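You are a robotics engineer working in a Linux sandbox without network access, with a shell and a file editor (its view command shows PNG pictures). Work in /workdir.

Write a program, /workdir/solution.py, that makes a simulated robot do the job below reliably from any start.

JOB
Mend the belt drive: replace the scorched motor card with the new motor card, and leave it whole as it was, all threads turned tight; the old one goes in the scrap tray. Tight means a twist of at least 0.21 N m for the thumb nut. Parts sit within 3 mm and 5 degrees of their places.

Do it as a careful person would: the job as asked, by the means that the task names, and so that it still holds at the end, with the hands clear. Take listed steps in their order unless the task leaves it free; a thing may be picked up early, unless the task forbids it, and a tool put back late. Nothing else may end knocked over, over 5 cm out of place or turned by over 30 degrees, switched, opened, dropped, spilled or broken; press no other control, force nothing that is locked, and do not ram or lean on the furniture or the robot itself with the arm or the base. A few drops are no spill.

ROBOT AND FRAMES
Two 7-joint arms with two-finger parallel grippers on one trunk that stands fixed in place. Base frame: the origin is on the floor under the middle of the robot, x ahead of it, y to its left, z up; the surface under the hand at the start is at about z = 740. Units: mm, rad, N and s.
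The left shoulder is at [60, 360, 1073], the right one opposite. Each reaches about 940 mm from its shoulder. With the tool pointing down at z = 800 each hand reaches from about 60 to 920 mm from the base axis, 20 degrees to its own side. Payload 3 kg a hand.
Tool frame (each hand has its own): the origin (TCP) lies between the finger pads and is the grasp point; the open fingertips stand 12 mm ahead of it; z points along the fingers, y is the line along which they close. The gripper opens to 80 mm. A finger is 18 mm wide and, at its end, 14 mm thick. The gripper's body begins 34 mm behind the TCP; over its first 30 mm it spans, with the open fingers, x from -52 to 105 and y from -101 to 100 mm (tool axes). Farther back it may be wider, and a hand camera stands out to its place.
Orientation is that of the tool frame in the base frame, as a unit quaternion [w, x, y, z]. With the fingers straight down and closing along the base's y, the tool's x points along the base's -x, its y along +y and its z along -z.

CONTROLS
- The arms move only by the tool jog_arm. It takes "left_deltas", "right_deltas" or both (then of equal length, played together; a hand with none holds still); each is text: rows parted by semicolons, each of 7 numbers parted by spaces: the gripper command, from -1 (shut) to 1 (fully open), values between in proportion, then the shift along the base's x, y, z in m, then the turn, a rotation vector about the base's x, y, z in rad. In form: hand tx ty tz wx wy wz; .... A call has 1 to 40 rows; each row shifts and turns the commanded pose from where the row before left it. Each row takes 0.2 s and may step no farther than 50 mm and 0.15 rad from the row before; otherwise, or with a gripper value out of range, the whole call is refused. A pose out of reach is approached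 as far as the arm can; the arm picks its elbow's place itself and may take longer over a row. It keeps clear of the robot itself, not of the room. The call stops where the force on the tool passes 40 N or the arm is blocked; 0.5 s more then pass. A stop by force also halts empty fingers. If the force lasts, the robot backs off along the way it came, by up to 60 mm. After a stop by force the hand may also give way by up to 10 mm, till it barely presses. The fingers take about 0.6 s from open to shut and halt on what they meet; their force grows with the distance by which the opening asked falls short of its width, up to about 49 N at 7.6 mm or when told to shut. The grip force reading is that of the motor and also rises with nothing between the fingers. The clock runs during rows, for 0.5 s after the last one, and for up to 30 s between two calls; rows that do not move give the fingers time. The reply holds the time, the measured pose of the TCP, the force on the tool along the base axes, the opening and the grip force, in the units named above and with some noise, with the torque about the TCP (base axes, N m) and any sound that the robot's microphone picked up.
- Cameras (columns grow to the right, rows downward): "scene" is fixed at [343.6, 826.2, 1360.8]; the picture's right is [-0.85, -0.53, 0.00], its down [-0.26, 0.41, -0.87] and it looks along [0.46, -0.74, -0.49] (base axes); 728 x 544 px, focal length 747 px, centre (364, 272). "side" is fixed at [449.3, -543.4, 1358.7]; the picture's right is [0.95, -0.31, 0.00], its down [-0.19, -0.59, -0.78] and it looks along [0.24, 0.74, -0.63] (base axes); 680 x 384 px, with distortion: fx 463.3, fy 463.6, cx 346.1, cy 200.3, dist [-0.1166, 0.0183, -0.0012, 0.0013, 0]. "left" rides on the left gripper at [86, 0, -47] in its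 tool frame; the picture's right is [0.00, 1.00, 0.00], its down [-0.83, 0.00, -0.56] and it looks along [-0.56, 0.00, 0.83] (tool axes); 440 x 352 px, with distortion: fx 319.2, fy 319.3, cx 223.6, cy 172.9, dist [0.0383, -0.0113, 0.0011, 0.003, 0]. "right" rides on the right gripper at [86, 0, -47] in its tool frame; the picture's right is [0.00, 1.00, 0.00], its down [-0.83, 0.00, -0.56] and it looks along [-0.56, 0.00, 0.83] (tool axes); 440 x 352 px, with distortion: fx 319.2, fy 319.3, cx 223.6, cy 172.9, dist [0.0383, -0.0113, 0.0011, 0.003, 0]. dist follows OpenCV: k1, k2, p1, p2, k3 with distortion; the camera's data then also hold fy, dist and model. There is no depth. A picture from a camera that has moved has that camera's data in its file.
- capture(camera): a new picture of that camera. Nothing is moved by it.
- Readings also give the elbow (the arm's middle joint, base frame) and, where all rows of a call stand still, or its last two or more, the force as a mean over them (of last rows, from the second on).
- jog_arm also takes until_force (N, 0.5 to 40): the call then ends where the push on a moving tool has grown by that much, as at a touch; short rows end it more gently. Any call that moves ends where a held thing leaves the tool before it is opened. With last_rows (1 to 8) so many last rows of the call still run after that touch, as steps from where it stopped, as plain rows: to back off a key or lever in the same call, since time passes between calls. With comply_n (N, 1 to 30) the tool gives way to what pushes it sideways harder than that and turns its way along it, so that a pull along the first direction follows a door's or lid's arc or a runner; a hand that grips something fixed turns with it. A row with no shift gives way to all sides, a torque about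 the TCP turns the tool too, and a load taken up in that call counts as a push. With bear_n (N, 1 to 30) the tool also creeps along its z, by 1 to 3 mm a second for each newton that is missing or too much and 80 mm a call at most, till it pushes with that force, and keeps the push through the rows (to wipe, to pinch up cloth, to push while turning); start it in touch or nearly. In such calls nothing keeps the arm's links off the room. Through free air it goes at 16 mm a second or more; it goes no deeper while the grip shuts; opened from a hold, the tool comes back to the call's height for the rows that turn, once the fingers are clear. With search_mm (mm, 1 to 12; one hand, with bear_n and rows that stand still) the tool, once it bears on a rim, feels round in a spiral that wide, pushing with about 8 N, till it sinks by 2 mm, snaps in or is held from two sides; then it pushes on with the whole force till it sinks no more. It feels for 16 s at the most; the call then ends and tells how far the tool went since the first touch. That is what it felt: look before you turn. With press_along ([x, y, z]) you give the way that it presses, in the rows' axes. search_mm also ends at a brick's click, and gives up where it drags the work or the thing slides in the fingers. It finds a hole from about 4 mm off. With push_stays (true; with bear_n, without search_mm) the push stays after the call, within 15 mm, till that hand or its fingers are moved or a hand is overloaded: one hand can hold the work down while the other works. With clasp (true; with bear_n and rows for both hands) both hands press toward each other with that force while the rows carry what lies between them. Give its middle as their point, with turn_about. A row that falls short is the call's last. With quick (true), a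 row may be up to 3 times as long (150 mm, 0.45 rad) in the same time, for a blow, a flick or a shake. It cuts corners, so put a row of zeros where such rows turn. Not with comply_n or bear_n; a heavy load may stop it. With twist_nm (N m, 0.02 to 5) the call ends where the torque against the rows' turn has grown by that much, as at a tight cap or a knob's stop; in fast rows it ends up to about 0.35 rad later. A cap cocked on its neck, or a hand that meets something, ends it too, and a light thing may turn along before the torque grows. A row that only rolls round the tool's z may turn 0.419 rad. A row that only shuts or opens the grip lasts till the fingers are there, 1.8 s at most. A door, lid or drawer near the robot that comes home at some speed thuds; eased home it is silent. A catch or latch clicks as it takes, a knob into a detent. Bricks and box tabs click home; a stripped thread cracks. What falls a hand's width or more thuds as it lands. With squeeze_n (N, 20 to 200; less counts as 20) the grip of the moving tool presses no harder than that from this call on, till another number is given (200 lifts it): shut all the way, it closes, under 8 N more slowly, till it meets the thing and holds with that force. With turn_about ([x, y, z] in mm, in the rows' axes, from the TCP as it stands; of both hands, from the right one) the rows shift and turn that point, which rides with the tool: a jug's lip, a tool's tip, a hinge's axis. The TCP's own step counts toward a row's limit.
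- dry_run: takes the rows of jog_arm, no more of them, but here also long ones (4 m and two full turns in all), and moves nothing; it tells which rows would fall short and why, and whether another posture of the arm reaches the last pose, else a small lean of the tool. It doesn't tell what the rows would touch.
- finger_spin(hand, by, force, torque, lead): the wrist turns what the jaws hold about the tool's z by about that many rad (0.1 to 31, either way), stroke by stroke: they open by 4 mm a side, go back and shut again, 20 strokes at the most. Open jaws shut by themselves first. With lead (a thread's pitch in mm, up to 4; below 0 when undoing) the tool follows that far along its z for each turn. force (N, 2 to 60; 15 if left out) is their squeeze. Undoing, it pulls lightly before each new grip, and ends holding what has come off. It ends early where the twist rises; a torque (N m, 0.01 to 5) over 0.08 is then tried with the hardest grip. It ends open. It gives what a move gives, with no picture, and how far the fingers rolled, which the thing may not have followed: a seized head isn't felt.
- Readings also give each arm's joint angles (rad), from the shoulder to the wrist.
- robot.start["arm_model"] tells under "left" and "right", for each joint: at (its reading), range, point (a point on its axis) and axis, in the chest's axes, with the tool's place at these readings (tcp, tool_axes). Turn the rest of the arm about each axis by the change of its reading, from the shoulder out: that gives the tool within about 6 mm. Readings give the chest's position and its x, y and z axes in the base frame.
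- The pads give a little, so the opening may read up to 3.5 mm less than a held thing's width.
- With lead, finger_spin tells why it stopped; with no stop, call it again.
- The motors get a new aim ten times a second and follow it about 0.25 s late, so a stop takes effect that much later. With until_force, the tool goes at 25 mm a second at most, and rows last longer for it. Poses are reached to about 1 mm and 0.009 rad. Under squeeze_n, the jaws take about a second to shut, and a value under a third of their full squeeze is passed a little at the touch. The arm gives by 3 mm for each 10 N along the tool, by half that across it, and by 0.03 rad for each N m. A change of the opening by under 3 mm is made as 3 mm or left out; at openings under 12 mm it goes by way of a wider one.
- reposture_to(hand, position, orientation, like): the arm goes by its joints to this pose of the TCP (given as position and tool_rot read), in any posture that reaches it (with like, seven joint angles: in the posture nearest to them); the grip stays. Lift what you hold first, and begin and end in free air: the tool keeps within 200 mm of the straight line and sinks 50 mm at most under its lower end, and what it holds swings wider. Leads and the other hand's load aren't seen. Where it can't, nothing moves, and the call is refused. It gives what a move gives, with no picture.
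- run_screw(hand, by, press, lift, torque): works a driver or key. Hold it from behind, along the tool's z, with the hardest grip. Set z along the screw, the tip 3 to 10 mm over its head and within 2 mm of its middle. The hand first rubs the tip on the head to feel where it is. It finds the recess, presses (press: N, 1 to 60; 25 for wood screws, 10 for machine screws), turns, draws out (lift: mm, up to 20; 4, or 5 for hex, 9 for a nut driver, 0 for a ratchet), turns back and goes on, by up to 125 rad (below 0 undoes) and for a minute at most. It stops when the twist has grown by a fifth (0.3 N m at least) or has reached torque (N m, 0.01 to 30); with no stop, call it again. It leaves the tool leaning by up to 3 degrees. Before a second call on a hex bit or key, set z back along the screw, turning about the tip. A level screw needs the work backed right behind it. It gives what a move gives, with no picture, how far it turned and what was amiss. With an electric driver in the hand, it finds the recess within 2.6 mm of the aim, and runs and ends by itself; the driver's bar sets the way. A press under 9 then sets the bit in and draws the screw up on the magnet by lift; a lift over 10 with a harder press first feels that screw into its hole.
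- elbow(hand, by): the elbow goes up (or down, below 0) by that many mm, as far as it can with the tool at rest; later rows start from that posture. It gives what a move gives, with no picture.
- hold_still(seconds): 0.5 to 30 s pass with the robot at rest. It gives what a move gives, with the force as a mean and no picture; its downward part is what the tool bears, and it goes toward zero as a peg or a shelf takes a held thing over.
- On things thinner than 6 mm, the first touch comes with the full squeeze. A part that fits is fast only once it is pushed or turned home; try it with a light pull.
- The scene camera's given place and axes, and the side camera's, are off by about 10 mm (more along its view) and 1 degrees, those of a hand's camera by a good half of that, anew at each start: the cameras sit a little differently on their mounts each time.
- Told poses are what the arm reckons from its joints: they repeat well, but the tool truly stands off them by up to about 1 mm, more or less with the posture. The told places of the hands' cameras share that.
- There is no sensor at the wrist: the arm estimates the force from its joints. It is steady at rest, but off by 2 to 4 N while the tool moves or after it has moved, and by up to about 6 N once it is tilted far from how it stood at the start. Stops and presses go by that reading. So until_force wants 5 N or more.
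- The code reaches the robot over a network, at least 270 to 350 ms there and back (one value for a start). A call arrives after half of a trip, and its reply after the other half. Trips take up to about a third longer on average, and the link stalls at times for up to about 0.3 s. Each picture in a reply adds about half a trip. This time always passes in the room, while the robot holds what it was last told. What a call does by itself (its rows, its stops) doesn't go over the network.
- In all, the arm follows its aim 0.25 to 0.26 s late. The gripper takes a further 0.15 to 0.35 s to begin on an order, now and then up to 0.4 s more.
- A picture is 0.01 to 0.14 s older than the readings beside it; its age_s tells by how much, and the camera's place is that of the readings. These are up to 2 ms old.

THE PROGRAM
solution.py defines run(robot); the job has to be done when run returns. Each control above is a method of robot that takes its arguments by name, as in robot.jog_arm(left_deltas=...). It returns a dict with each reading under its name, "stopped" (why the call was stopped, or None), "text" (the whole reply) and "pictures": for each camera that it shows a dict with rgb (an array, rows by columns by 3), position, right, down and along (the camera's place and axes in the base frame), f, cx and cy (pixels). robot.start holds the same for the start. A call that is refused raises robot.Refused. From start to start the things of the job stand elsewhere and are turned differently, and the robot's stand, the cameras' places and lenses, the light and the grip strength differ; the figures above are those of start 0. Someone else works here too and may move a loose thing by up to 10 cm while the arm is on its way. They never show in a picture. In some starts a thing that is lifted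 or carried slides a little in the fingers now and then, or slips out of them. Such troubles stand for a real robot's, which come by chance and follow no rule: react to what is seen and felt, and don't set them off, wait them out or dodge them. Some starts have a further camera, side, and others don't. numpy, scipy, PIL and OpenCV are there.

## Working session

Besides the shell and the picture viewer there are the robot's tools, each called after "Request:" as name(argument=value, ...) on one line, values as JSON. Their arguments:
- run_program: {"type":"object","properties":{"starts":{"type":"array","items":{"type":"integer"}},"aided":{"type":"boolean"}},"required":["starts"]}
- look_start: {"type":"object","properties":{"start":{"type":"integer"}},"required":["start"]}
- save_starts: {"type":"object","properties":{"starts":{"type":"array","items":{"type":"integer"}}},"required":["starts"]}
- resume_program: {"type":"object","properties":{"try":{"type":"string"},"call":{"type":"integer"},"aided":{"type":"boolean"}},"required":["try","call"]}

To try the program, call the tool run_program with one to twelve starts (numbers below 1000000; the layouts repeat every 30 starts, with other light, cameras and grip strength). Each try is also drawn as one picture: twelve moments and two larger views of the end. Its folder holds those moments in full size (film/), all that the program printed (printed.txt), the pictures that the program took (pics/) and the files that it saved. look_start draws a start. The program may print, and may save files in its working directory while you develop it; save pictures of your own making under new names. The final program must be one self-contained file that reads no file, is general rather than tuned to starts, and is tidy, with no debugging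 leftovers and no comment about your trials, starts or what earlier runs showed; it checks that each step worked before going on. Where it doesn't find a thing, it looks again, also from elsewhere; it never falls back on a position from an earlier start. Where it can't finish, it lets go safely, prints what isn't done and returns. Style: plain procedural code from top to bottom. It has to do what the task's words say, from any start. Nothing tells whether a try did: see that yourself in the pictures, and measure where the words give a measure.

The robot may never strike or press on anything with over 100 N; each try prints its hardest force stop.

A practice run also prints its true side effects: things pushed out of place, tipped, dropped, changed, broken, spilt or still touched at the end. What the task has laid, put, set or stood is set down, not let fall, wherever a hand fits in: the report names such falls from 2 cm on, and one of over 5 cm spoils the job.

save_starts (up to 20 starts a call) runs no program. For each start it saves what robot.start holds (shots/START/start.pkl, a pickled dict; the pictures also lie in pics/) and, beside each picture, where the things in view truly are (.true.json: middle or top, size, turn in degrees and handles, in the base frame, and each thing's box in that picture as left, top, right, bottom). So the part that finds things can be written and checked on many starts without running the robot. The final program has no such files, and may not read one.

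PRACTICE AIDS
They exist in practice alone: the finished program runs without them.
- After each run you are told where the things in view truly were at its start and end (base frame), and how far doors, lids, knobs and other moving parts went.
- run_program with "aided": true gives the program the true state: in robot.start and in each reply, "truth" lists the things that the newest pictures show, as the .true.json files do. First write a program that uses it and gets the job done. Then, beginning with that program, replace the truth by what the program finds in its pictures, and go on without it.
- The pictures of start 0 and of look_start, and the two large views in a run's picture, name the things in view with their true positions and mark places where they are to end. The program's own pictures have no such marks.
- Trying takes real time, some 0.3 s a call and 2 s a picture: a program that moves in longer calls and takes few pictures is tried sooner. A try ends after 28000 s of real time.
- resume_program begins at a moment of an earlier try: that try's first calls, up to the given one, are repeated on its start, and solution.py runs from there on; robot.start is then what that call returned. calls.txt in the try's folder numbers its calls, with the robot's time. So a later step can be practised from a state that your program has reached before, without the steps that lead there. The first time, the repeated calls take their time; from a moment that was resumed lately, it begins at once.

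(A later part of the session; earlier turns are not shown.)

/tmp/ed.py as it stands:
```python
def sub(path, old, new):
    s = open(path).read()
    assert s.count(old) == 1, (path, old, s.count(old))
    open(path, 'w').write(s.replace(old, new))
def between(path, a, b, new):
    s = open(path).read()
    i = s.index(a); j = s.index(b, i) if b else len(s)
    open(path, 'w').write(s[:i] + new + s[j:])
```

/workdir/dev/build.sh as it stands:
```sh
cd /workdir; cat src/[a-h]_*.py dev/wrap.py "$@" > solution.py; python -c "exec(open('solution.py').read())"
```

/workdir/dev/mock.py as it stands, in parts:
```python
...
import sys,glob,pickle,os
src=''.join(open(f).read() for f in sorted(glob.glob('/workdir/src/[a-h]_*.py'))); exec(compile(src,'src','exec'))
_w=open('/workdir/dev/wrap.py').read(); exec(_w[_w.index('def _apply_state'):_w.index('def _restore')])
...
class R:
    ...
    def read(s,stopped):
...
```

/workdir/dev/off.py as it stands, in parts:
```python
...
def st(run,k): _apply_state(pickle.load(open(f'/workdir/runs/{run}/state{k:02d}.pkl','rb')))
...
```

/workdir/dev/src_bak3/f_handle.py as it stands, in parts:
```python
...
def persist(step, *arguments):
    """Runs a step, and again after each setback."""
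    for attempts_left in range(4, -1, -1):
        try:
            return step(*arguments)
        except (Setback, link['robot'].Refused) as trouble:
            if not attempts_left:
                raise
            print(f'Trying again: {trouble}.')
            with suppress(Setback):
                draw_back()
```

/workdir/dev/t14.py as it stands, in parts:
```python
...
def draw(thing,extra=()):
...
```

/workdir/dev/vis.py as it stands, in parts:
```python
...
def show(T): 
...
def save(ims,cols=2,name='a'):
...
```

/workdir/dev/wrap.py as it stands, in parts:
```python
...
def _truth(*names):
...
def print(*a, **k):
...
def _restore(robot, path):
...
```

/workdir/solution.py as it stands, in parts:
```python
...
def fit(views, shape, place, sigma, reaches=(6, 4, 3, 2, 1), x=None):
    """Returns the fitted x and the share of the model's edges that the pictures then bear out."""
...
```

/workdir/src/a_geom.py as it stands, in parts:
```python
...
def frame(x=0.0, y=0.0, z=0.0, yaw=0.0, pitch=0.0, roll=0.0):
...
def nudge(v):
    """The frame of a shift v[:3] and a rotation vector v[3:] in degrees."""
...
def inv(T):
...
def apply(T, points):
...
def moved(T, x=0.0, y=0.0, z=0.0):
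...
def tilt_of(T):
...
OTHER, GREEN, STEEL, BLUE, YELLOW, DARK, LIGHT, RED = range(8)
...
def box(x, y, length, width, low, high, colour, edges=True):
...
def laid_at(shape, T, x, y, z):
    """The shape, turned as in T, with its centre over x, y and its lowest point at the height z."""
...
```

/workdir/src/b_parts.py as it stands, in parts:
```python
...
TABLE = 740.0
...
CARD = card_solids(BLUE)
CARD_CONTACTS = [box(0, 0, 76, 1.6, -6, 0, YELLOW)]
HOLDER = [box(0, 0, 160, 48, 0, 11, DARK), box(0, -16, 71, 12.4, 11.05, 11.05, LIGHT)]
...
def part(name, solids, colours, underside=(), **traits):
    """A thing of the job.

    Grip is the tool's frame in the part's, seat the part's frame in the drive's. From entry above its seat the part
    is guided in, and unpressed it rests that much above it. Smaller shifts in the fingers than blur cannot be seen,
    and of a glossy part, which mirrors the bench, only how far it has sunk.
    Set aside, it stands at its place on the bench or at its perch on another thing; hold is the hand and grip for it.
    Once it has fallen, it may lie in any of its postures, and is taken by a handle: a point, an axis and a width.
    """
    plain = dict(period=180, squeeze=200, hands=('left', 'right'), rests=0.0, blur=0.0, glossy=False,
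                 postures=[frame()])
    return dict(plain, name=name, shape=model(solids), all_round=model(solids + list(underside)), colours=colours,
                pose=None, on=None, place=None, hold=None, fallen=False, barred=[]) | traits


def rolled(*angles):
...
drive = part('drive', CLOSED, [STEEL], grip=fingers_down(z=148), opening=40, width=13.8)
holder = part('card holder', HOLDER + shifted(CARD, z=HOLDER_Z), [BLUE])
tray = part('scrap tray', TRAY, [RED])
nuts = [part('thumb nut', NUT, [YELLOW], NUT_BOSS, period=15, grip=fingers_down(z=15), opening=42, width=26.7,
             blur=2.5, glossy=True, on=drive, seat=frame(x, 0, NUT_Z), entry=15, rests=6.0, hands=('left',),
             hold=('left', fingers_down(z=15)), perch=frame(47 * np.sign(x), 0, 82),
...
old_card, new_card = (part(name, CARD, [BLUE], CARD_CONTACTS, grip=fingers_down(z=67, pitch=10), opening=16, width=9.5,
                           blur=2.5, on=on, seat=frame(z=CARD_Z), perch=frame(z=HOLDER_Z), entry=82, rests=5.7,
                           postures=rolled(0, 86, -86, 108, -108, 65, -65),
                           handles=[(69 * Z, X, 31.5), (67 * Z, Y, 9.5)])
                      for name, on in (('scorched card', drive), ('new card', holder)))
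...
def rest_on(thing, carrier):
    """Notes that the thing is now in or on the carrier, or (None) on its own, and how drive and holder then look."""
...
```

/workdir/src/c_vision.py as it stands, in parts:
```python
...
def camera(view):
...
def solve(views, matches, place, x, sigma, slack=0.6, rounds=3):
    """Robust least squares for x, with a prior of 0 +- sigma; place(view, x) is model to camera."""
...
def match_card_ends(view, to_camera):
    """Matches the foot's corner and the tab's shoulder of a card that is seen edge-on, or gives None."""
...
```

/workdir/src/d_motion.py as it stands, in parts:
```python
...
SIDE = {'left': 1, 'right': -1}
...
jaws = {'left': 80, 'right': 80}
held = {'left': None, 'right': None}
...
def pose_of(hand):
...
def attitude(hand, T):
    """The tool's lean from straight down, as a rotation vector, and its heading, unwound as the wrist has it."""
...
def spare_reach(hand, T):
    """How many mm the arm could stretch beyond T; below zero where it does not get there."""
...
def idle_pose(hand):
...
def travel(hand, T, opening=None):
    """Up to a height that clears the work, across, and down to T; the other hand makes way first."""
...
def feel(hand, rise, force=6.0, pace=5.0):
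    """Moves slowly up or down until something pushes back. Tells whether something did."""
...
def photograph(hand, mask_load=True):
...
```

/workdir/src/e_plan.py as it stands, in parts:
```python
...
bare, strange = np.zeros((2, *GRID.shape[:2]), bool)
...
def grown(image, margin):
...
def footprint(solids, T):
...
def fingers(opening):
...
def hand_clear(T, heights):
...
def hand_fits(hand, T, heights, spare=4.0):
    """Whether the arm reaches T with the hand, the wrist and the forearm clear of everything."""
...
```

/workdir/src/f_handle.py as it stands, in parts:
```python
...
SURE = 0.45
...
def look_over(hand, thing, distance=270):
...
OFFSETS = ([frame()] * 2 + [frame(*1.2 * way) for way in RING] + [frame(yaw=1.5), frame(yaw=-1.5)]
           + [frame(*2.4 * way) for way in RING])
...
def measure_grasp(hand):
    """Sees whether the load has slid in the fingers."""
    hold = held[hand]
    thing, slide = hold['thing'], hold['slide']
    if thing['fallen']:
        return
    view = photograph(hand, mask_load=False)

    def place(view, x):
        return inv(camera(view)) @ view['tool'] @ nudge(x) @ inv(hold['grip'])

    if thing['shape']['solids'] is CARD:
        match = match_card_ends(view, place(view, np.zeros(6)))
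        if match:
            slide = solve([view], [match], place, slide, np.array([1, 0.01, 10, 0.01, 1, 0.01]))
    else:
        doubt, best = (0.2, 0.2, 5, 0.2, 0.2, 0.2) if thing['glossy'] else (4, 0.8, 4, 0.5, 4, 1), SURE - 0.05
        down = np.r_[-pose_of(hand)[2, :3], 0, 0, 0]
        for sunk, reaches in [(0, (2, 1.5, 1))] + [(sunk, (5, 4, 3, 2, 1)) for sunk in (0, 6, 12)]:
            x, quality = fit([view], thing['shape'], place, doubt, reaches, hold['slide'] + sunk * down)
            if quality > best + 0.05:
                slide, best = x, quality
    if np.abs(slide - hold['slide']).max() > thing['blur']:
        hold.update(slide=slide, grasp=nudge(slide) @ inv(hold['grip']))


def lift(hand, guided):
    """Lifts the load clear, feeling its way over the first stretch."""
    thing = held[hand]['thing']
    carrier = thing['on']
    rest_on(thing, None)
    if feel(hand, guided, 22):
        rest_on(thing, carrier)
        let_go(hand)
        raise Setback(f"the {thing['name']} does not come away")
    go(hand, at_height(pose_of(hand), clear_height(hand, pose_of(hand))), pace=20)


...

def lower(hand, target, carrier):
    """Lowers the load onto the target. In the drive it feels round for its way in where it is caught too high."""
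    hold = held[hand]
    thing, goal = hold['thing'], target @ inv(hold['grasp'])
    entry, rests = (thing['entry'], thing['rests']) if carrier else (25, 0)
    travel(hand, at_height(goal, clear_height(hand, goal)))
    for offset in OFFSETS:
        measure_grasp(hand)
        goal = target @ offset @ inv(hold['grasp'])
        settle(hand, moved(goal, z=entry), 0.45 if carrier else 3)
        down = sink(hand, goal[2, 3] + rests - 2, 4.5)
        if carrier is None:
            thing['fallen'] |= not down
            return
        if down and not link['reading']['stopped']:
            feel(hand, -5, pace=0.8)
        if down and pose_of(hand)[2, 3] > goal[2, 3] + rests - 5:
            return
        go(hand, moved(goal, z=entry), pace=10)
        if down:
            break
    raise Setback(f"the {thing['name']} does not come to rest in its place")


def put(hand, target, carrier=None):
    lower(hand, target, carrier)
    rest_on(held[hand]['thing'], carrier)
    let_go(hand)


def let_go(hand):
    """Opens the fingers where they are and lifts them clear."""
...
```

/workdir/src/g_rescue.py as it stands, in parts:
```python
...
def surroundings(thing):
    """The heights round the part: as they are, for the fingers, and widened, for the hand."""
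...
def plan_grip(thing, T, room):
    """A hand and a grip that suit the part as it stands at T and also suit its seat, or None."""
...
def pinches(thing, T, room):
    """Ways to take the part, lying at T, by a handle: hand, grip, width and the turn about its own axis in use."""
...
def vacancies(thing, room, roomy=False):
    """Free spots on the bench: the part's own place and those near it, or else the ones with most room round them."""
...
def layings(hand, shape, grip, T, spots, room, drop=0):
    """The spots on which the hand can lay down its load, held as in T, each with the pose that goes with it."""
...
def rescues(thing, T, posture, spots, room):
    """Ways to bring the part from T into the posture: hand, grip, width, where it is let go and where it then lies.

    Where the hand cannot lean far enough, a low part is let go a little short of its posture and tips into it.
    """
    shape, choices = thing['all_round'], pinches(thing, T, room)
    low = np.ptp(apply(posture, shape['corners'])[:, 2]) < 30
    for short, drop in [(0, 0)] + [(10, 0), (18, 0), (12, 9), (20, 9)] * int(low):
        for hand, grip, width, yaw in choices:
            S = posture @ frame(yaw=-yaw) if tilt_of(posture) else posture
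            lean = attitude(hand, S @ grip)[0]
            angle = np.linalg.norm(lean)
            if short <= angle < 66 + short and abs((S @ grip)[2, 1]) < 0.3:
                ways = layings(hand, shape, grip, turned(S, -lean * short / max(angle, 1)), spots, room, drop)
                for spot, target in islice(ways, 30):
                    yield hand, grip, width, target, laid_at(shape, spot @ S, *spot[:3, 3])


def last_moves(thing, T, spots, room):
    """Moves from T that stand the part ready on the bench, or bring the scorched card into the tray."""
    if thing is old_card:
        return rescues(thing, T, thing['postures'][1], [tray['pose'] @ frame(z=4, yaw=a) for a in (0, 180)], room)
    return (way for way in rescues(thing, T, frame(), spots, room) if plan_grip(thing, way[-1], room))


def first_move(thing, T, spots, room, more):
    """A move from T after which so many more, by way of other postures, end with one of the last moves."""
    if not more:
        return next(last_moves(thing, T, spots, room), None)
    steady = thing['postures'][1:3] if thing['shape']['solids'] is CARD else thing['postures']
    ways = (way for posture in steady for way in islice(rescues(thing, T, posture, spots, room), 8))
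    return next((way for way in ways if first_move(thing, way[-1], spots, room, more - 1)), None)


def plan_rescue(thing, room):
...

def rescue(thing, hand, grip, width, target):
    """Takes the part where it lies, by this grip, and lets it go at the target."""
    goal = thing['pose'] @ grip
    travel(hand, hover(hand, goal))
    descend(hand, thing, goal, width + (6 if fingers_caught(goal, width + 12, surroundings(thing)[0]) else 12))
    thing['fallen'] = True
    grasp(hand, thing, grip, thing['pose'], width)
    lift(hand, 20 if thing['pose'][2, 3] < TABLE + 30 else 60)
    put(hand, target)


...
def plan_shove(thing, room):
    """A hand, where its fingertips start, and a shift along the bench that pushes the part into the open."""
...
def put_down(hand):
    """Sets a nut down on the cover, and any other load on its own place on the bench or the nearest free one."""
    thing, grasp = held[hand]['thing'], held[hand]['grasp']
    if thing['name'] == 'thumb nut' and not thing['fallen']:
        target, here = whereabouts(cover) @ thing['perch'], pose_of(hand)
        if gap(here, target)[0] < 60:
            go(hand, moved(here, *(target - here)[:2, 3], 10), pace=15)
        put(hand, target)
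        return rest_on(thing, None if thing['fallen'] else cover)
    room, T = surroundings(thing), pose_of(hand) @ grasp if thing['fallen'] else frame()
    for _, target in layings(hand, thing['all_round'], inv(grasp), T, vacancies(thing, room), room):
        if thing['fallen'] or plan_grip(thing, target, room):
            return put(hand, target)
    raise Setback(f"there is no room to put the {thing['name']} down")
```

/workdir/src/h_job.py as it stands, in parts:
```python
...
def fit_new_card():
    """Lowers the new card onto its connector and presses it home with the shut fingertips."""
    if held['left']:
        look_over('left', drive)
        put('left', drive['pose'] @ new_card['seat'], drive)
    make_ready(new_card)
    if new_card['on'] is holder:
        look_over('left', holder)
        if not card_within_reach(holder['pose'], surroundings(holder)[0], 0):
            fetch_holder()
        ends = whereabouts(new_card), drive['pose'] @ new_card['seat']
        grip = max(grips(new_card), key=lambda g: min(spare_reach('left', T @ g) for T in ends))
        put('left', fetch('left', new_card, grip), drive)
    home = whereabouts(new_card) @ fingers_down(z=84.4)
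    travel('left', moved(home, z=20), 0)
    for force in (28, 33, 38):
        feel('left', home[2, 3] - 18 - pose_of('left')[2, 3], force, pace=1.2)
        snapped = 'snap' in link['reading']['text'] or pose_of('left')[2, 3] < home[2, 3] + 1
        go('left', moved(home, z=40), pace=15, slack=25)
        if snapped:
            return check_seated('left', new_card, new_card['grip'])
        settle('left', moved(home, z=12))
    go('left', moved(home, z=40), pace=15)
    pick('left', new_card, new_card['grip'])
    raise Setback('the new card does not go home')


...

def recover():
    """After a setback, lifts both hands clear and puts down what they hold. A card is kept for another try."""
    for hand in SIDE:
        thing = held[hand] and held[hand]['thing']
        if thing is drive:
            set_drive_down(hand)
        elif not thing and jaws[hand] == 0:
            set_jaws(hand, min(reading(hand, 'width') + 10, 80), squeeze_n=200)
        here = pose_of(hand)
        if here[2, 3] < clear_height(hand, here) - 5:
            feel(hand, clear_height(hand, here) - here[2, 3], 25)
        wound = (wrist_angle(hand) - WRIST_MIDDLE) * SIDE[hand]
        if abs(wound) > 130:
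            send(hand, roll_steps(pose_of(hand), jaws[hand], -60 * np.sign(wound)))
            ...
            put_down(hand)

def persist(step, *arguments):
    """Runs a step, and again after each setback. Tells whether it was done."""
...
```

```bash
cd /workdir; python - <<'E'
exec(open('/tmp/ed.py').read())
B,F,G,H=['/workdir/src/'+n for n in ('b_parts.py','f_handle.py','g_rescue.py','h_job.py')]
sub(B,"box(0, 0, 76, 1.6, -6, 0, YELLOW)","box(0, 0, 78, 1.6, -6.5, 0, YELLOW)")
sub(B,"""above it. Smaller shifts in the fingers than blur cannot be seen,
    and of a glossy part, which mirrors the bench, only how far it has sunk.
""","""above it. Of a glossy part, which mirrors the bench, the camera can
    only tell how far it has sunk in the fingers.
""")
sub(B,"rests=0.0, blur=0.0, glossy=False,\n                 postures=[frame()])","rests=0.0, glossy=False, postures=[frame()])")
sub(B,"blur=2.5, glossy=True,","glossy=True,")
sub(B,"blur=2.5, on=on,","on=on,")
between(F,"    thing, slide = hold['thing'], hold['slide']\n","def lift(","""    thing, slide = hold['thing'], hold['slide']
    view = photograph(hand, mask_load=False)
    edge_on = thing['shape']['solids'] is CARD and hold['width'] == thing['width']

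    def place(view, x):
        return inv(camera(view)) @ view['tool'] @ nudge(x) @ inv(hold['grip'])

    if edge_on:
        match = match_card_ends(view, place(view, np.zeros(6)))
        if match:
            slide = solve([view], [match], place, slide, np.array([1, 0.01, 10, 0.01, 1, 0.01]))
    else:
        doubt, best = (0.2, 0.2, 5, 0.2, 0.2, 0.2) if thing['glossy'] else (4, 0.8, 4, 0.5, 4, 1), SURE - 0.05
        shape = thing['all_round' if thing['fallen'] else 'shape']
        down = np.r_[-pose_of(hand)[2, :3], 0, 0, 0]
        for sunk, reaches in [(0, (2, 1.5, 1))] + [(sunk, (5, 4, 3, 2, 1)) for sunk in (0, 6, 12)]:
            x, quality = fit([view], shape, place, doubt, reaches, hold['slide'] + sunk * down)
            if quality > best + 0.05:
                slide, best = x, quality
    if np.abs(slide - hold['slide']).max() > (2.5 if edge_on or thing['glossy'] else 0):
        hold.update(slide=slide, grasp=nudge(slide) @ inv(hold['grip']))


""")
sub(F,"def lower(hand, target, carrier):\n    \"\"\"Lowers the load onto the target. In the drive it feels round for its way in where it is caught too high.\"\"\"",
"""def lower(hand, target, carrier, to_rest=True):
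    \"\"\"Lowers the load onto the target. In the drive it feels round for its way in where it is caught too high.\"\"\"""")
sub(F,"""    for offset in OFFSETS:
        measure_grasp(hand)
""","""    for offset in OFFSETS:
        if carrier or not thing['fallen']:
            measure_grasp(hand)
""")
sub(F,"""            thing['fallen'] |= not down
            return
""","""            thing['fallen'] |= not down
        if carrier is None or (down and not to_rest):
            return
""")
sub(F,"""def put(hand, target, carrier=None):
    lower(hand, target, carrier)
    rest_on(held[hand]['thing'], carrier)
""","""def put(hand, target, carrier=None, to_rest=True):
    thing = held[hand]['thing']
    lower(hand, target, carrier, to_rest)
    rest_on(thing, carrier)
    thing['fallen'] &= carrier is None
""")
sub(G,'''def last_moves(thing, T, spots, room):
    """Moves from T that stand the part ready on the bench, or bring the scorched card into the tray."""
''','''def slottings(T, room):
    """Ways to bring the new card from T into its guides, as deep as the leaning hand allows.

    How steeply a card lies on other things is hard to see, so it has to stand upright or lie on the bare bench.
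    """
    if tilt_of(T) < 30 or not room[0][footprint(CARD, T)].any():
        heights = grown(room[0], 4)
        for short, (hand, grip, width, _), flip in product((0, 6, 12, 18), pinches(new_card, T, room), (0, 180)):
            target = drive['pose'] @ new_card['seat'] @ frame(z=short, yaw=flip)
            if tilt_of(grip) > 120 and hand_fits(hand, moved(target, z=new_card['rests']) @ grip, heights, 12):
                yield hand, grip, width, target, target


def last_moves(thing, T, spots, room):
    """Moves from T that stand the part ready on the bench, or bring a card into the drive or the tray."""
    if thing is new_card:
        return slottings(T, room)
''')
sub(G,"""else 60)
    put(hand, target)
""","""else 60)
    put(hand, target, drive if thing is new_card and tilt_of(target) < 1 else None, to_rest=False)
""")
sub(G,"""    room, T = surroundings(thing), pose_of(hand) @ grasp if thing['fallen'] else frame()
    for _, target in layings(hand, thing['all_round'], inv(grasp), T, vacancies(thing, room), room):
        if thing['fallen'] or plan_grip(thing, target, room):
            return put(hand, target)
""","""    room, as_held = surroundings(thing), pose_of(hand) @ grasp if thing['fallen'] else frame()
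    spots = vacancies(thing, room)
    for T in rolled(86, -86, 32, -32) if thing['shape']['solids'] is CARD else [as_held]:
        for _, target in layings(hand, thing['all_round'], inv(grasp), T, spots, room):
            if thing['fallen'] or plan_grip(thing, target, room):
                return put(hand, target)
""")
sub(H,"""    if held['left']:
        look_over('left', drive)
""","""    if held['left']:
        new_card['fallen'] = True  # if this second try fails too, the card is laid down and taken anew
        look_over('left', drive)
""")
sub(H,"""    recover()
    for hand in SIDE:
        travel(hand, idle_pose(hand))
""","""    with suppress(Setback):
        recover()
    for hand in SIDE:
        if held[hand]:
            feel(hand, TABLE + 15 - pose_of(hand)[2, 3])
            let_go(hand)
        travel(hand, idle_pose(hand))
""")
E
grep -n suppress src/*.py; cat > dev/t17.py <<'E'
exec(open('/workdir/dev/t14.py').read())
rng=np.random.default_rng(1)
for s in range(72,84):
    st(f'030_start{s}',12); bare[grown(grown(bare, 24) == 0, 24) == 0] = True
    rest_on(new_card,None); out=[]
    for k in range(8):
        sh=new_card['all_round']; H=holder['pose']
        if k<4: T=laid_at(sh,H@frame(yaw=rng.uniform(-20,20)+180*(k%2),roll=105),*apply(H@frame(yaw=180*(k%2)),[rng.uniform(-30,30),-22,0])[:2],TABLE)
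        else:
            room=surroundings(new_card)
            for _ in range(200):
                t=rng.uniform(0,1); p=H[:2,3]*t+drive['pose'][:2,3]*(1-t)+rng.normal(0,50,2)
                T=laid_at(sh,frame(yaw=rng.uniform(0,360),roll=86),*p,TABLE)
                if not room[0][footprint(CARD,T)].any() and bare[footprint(CARD,T)].all(): break
        new_card['pose']=T; room=surroundings(new_card); t0=time.time()
        n=0; txt=''
        for n in range(3):
            w=plan_rescue(new_card,room)
            if not w: txt+='-(%d)'%len(pinches(new_card,new_card['pose'],room))+('shove' if plan_shove(new_card,room) else ''); break
            txt+=w[0][0]+'%.0f'%np.linalg.norm(attitude(w[0],new_card['pose']@w[1])[0])
            if tilt_of(w[3])<1: txt+='>%.0f'%(w[3][2,3]-755); break
            new_card['pose']=w[4]
        out.append(txt+'[%.0fs]'%(time.time()-t0))
    print(s,*out)
E
python dev/t17.py
```

```text
src/a_geom.py:1:from contextlib import suppress
src/h_job.py:346:    with suppress(Setback):
72 l0l42>12[1s] l0l42>12[0s] l0l42>12[0s] l0l42>12[0s] l42>12[0s] l15l42>12[0s] l15l42>12[0s] l30l42>12[0s]
73 l0l30>18[0s] l0l30>18[0s] l0l30>18[0s] l0l30>18[1s] l15l30>18[0s] -(0)shove[0s] l15l30>18[0s] l0l30>18[0s]
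74 l0l30>18[0s] l15l0l30>18[2s] l0l30>18[1s] -(0)[0s] l42>12[0s] -(0)shove[0s] l30>18[0s] -(0)[1s]
75 l0l30>18[0s] -(0)[0s] l0l30>18[1s] -(0)[0s] -(0)shove[0s] -(0)shove[0s] -(0)[1s] l15l30>18[0s]
76 -(0)[0s] l15l42>12[0s] -(0)[0s] l15l42>12[1s] -(0)[2s] l23l30>18[0s] -(0)shove[1s] -(0)shove[0s]
77 l0l30>18[1s] -(0)[0s] l0l30>18[1s] l15l30>18[1s] l0l30>18[0s] l30>18[0s] -(0)shove[0s] -(0)shove[1s]
78 l0l30>18[1s] l15l30>18[1s] l0l30>18[0s] l15l30>18[1s] -(0)shove[1s] -(0)shove[0s] -(0)shove[0s] -(0)[1s]
79 -(0)[0s] l0l30>18[1s] l0l30>18[1s] l0l30>18[0s] -(0)shove[0s] l0l30>18[1s] l42>12[0s] l0l30>18[0s]
80 l0l30>18[1s] l0l30>18[1s] l0l30>18[1s] l0l30>18[1s] l0l42>12[0s] l30>18[0s] -(0)shove[1s] l42l15l30>18[1s]
81 -(12)[13s] -(4)[10s] -(0)[0s] -(2)[3s] -(0)[1s] -(0)[1s] -(8)shove[6s] -(8)[6s]
82 -(0)[0s] -(2)[6s] -(0)[0s] -(4)[22s] -(0)[1s] -(0)shove[0s] -(0)[1s] -(0)[1s]
83 l15l42>12[1s] -(0)[0s] l0l30>18[1s] -(0)[1s] -(0)shove[1s] l0l30>18[0s] -(0)[1s] l0l42>12[0s]
```

```bash
cd /workdir; cat > dev/t18.py <<'E'
exec(open('/workdir/dev/t14.py').read())
rng=np.random.default_rng(1); ims=[]
for s in range(72,84):
    st(f'030_start{s}',12); bare[grown(grown(bare, 24) == 0, 24) == 0] = True
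    rest_on(new_card,None); out=[]; ex=[]
    for k in range(8):
        sh=new_card['all_round']; H=holder['pose']
        if k<4: T=laid_at(sh,H@frame(yaw=rng.uniform(-20,20)+180*(k%2),roll=105),*apply(H@frame(yaw=180*(k%2)),[rng.uniform(-30,30),-22,0])[:2],TABLE)
        else:
            room=surroundings(new_card)
            for _ in range(200):
                t=rng.uniform(0,1); p=H[:2,3]*t+drive['pose'][:2,3]*(1-t)+rng.normal(0,50,2)
                T=laid_at(sh,frame(yaw=rng.uniform(0,360),roll=86),*p,TABLE)
                if not room[0][footprint(CARD,T)].any() and bare[footprint(CARD,T)].all(): break
        new_card['pose']=T; room=surroundings(new_card)
        if not pinches(new_card,T,room):
            Z0=np.zeros(bare.shape); a=len(pinches(new_card,T,(Z0,Z0))); b=len(pinches(new_card,T,(room[0],Z0))); c=len(pinches(new_card,T,(Z0,room[1])))
            out.append(f'{k}:{a}/{b}/{c}'); ex+=[(CARD[:1],T,(255,0,0)),(CARD[1:2],T,(255,255,0))]
    T=laid_at(sh,frame(yaw=-90,roll=86),700,400,TABLE); Z0=np.zeros(bare.shape); r=[]
    for hand,grip,w,_ in pinches(new_card,T,(Z0,Z0)):
        if tilt_of(grip)>120 and hand=='left':
            for hh in SIDE:
              for flip in (0,180):
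                t=drive['pose'] @ new_card['seat'] @ frame(z=18+5.7, yaw=flip)@grip
                if spare_reach(hh,t)>0: r.append('%s%.0f:%d%d'%(hh[0],180-tilt_of(grip),hand_clear(t,grown(room[0],4)),hand_fits(hh,t,grown(room[0],4),12)))
    print(s,*out,'|',show(drive['pose'])[:30],*sorted(set(r)))
    ims.append(draw(new_card,ex))
save(ims,3)
E
python dev/t18.py
```

```text
72 | [622.97  39.72 740.  ] [-90.3  l44:11 l56:11 r44:11 r56:11
73 5:32/24/0 | [624.23  39.72 740.  ] [-90.34 l44:11 l56:11 r44:11 r56:11
74 3:2/2/0 5:0/0/0 7:14/14/0 | [671.65 -22.14 740.  ] [-90.42 l44:11 l56:11 r44:11 r56:11
75 1:6/6/0 3:6/6/0 4:24/24/0 5:0/0/0 6:0/0/0 | [624.63  62.24 740.  ] [-90.57 l44:11 l56:11 r44:11 r56:11
76 0:20/20/0 2:20/20/0 4:8/8/0 6:6/6/0 7:20/20/0 | [622.65  39.22 740.  ] [-89.76 l44:11 l56:11 r44:11 r56:11
77 1:10/10/0 6:18/18/0 7:2/2/0 | [673.    19.96 740.  ] [-89.73 l44:11 l56:11 r44:11 r56:11
78 4:8/8/0 5:24/24/0 6:0/0/0 7:0/0/0 | [622.7   39.56 740.  ] [-90.39 l44:11 l56:11 r44:11 r56:11
79 0:24/0/16 4:22/22/0 | [623.56  41.05 740.  ] [-90.85 l44:11 l56:11 r44:11 r56:11
80 6:32/24/0 | [623.72  40.74 740.  ] [-89.77 l44:11 l56:11 r44:11 r56:11
81 2:20/20/0 4:12/12/0 5:0/0/0 | [671.98  19.02 740.  ] [-89.65 l44:11 l56:11 r44:11 r56:11
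82 0:20/20/0 2:20/20/0 4:10/10/0 5:20/0/0 6:18/0/0 7:0/0/0 | [680.07 202.04 740.  ] [-90.34 l44:11 l56:11 r44:11 r56:11
83 1:6/6/0 3:6/6/0 4:18/18/0 6:20/20/0 | [623.96  39.41 740.  ] [-90.2  l44:11 l56:11 r44:11 r56:11
```

View /workdir/v/a.png

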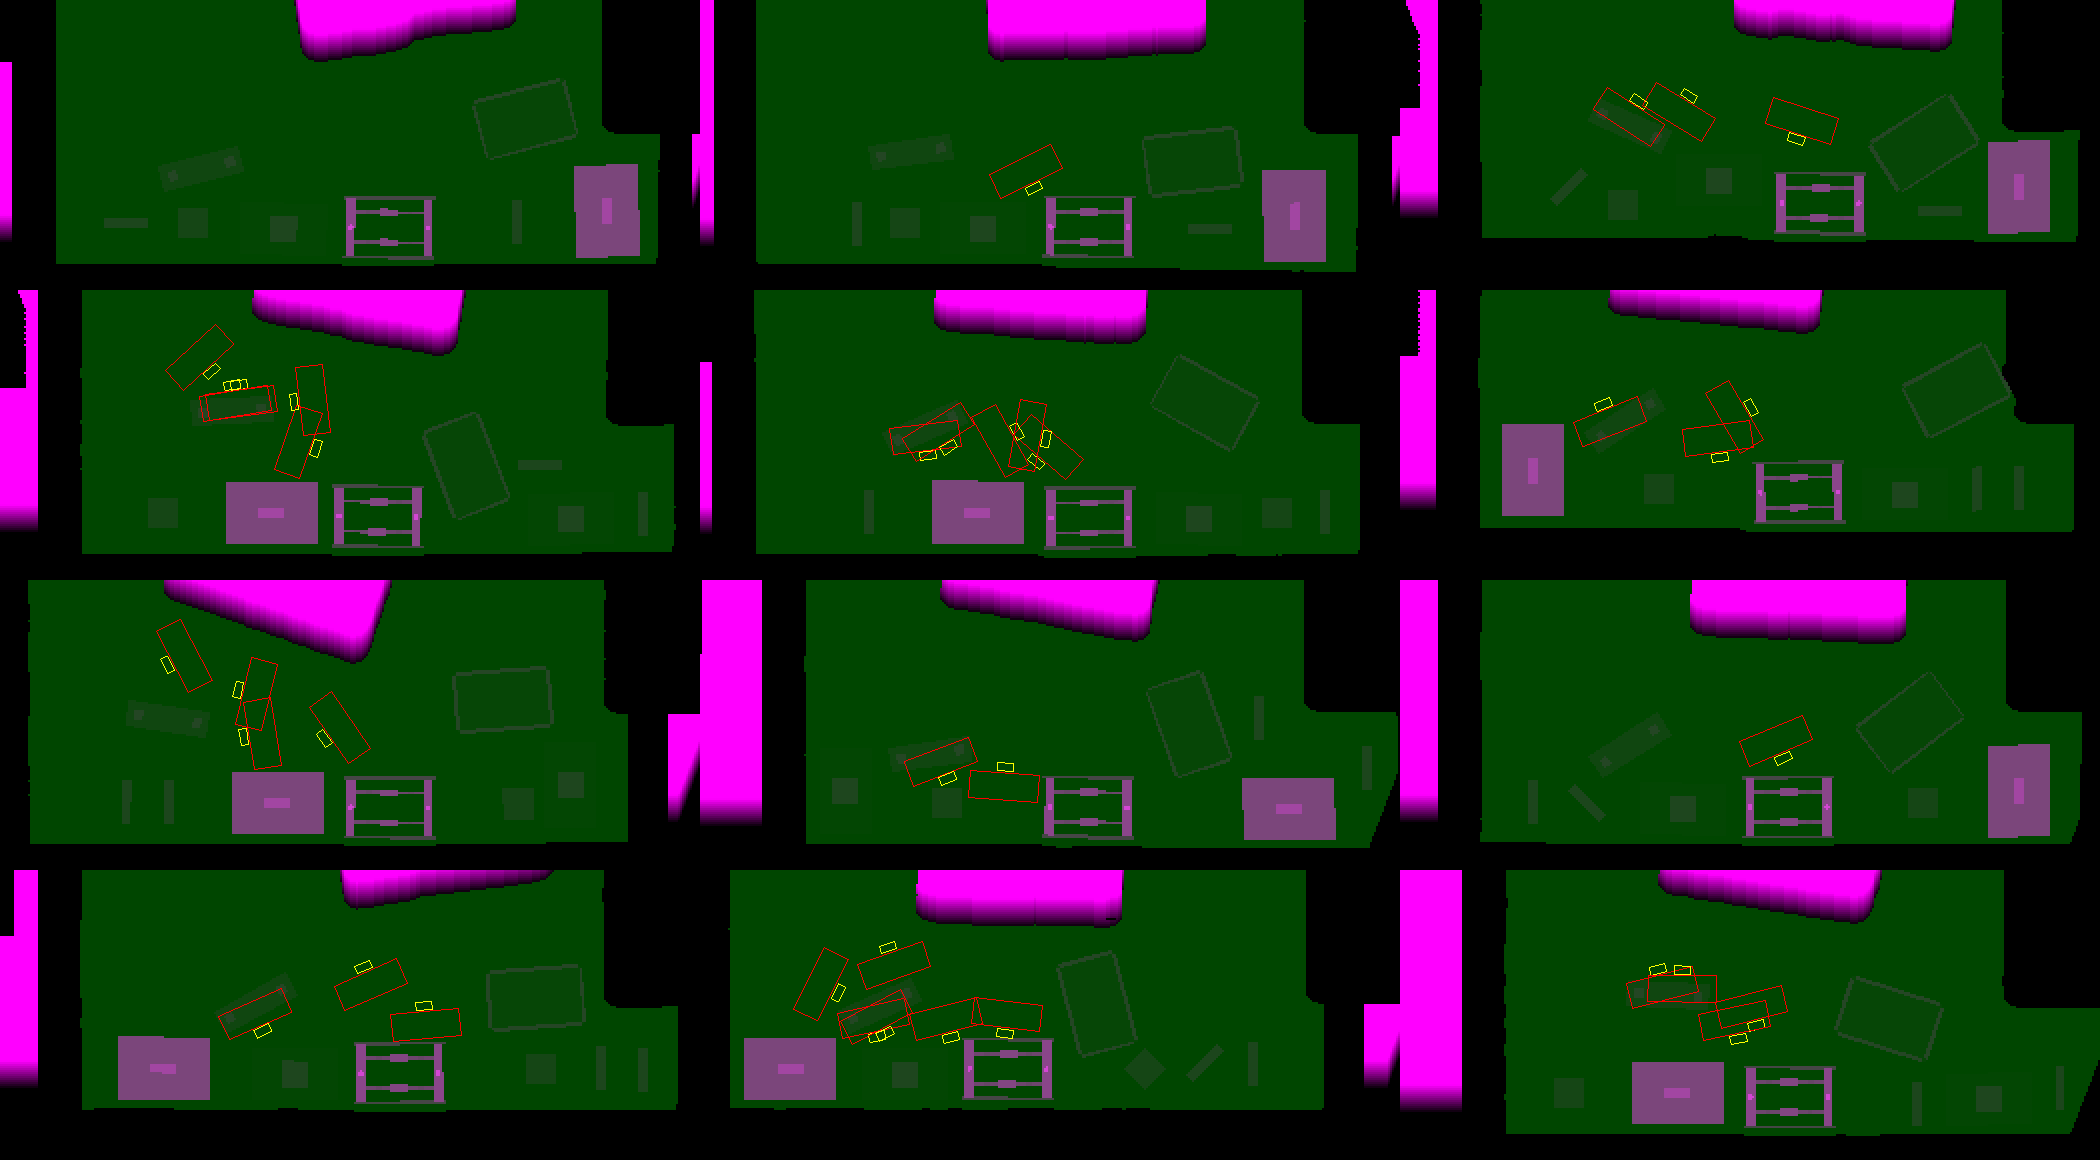

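```bash
cd /workdir; python - <<'E'
exec(open('/tmp/ed.py').read())
G='/workdir/src/g_rescue.py'
between(G,"def first_move(","def rescue(",'''def first_move(thing, T, spots, room, more, breadth):
    """A move from T after which so many more, by way of other postures, end with one of the last moves."""
    if not more:
        return next(last_moves(thing, T, spots, room), None)
    steady = thing['postures'][1:3] if thing['shape']['solids'] is CARD else thing['postures']
    ways = (way for posture in steady for way in islice(rescues(thing, T, posture, spots, room), breadth))
    return next((way for way in ways if first_move(thing, way[-1], spots, room, more - 1, breadth)), None)


def plan_rescue(thing, room):
    spots = vacancies(thing, room, roomy=tilt_of(thing['pose']) > 50)
    plans = (first_move(thing, thing['pose'], spots, room, *effort) for effort in ((0, 0), (1, 8), (1, 120), (2, 8)))
    return next(filter(None, plans), None)


''')
sub(G,"islice(ways, 30)","islice(ways, 60)")
E
cat dev/e14.py; cat > dev/e15.py <<'E'
def _run(robot):
    _restore(robot,'030_start75/state12.pkl')
    bare[grown(grown(bare, 24) == 0, 24) == 0] = True
    rest_on(new_card, None); new_card.update(pose=frame(835,354,TABLE,-87), fallen=True); jaws['left']=0
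    recover()
    persist(fit_new_card)
    look_over('left', drive); _truth()
E
sh dev/build.sh dev/e15.py
```

```text
def _run(robot):
    link.update(robot=robot, reading=robot.start)
    survey()
    for hand in SIDE:
        if not calibrated[hand]: calibrate_camera(hand)
    for hand in SIDE:
        look_over(hand, drive, 240)
        _print(hand, _show(drive['pose']), _show(mount_error[hand]))
```

Request:
resume_program(try="030_start75", call=230, aided=true)

```text
start 75: the program ran to its end; ended at 1081 s after 188 calls; force stops 0; side effects: none; picture: runs/031_start75/film.png
truly, at the start (base frame, mm): drive chassis middle [730.0, 115.0, 810.0], turned -142.0 degrees; drive cover middle [730.0, 115.0, 842.0], turned -142.0 degrees; motor card middle [874.0, 354.0, 781.0], turned -86.0 degrees; thumb nut middle [790.0, 162.0, 878.0], turned -142.0 degrees; thumb nut middle [669.0, 68.0, 878.0], turned -142.0 degrees; scrap top [727.0, -115.0, 744.0], turned 21.0 degrees; scrap tray middle [727.0, -115.0, 752.0], turned 21.0 degrees
truly, at the end (base frame, mm): drive chassis middle [625.0, 62.0, 810.0], turned -91.0 degrees; card comb middle [632.0, -469.0, 749.0], turned -90.0 degrees; card comb middle [728.0, -264.0, 749.0], turned 0.0 degrees; fan plate middle [620.0, -324.0, 750.0], turned -90.0 degrees; drive cover middle [631.0, 277.0, 794.0], turned -90.0 degrees; speed card middle [655.0, 61.0, 791.0], turned -91.0 degrees; motor card middle [625.0, 62.0, 791.0], turned 89.0 degrees; brake card middle [595.0, 62.0, 791.0], turned -91.0 degrees; thumb nut middle [633.0, 324.0, 830.0], turned -46.0 degrees; thumb nut middle [631.0, 231.0, 830.0], turned -38.0 degrees; scorched motor card middle [721.0, -95.0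, 747.0], turned 22.0 degrees; scrap top [727.0, -115.0, 744.0], turned 21.0 degrees; scrap tray middle [727.0, -115.0, 752.0], turned 21.0 degrees; card holder middle [836.0, 355.0, 752.0], turned -87.0 degrees; loupe middle [610.0, -730.0, 767.0], turned -90.0 degrees
Setback: the new card slipped out of the fingers.
sim 1080 real 2063 calls 405 pics 33
```

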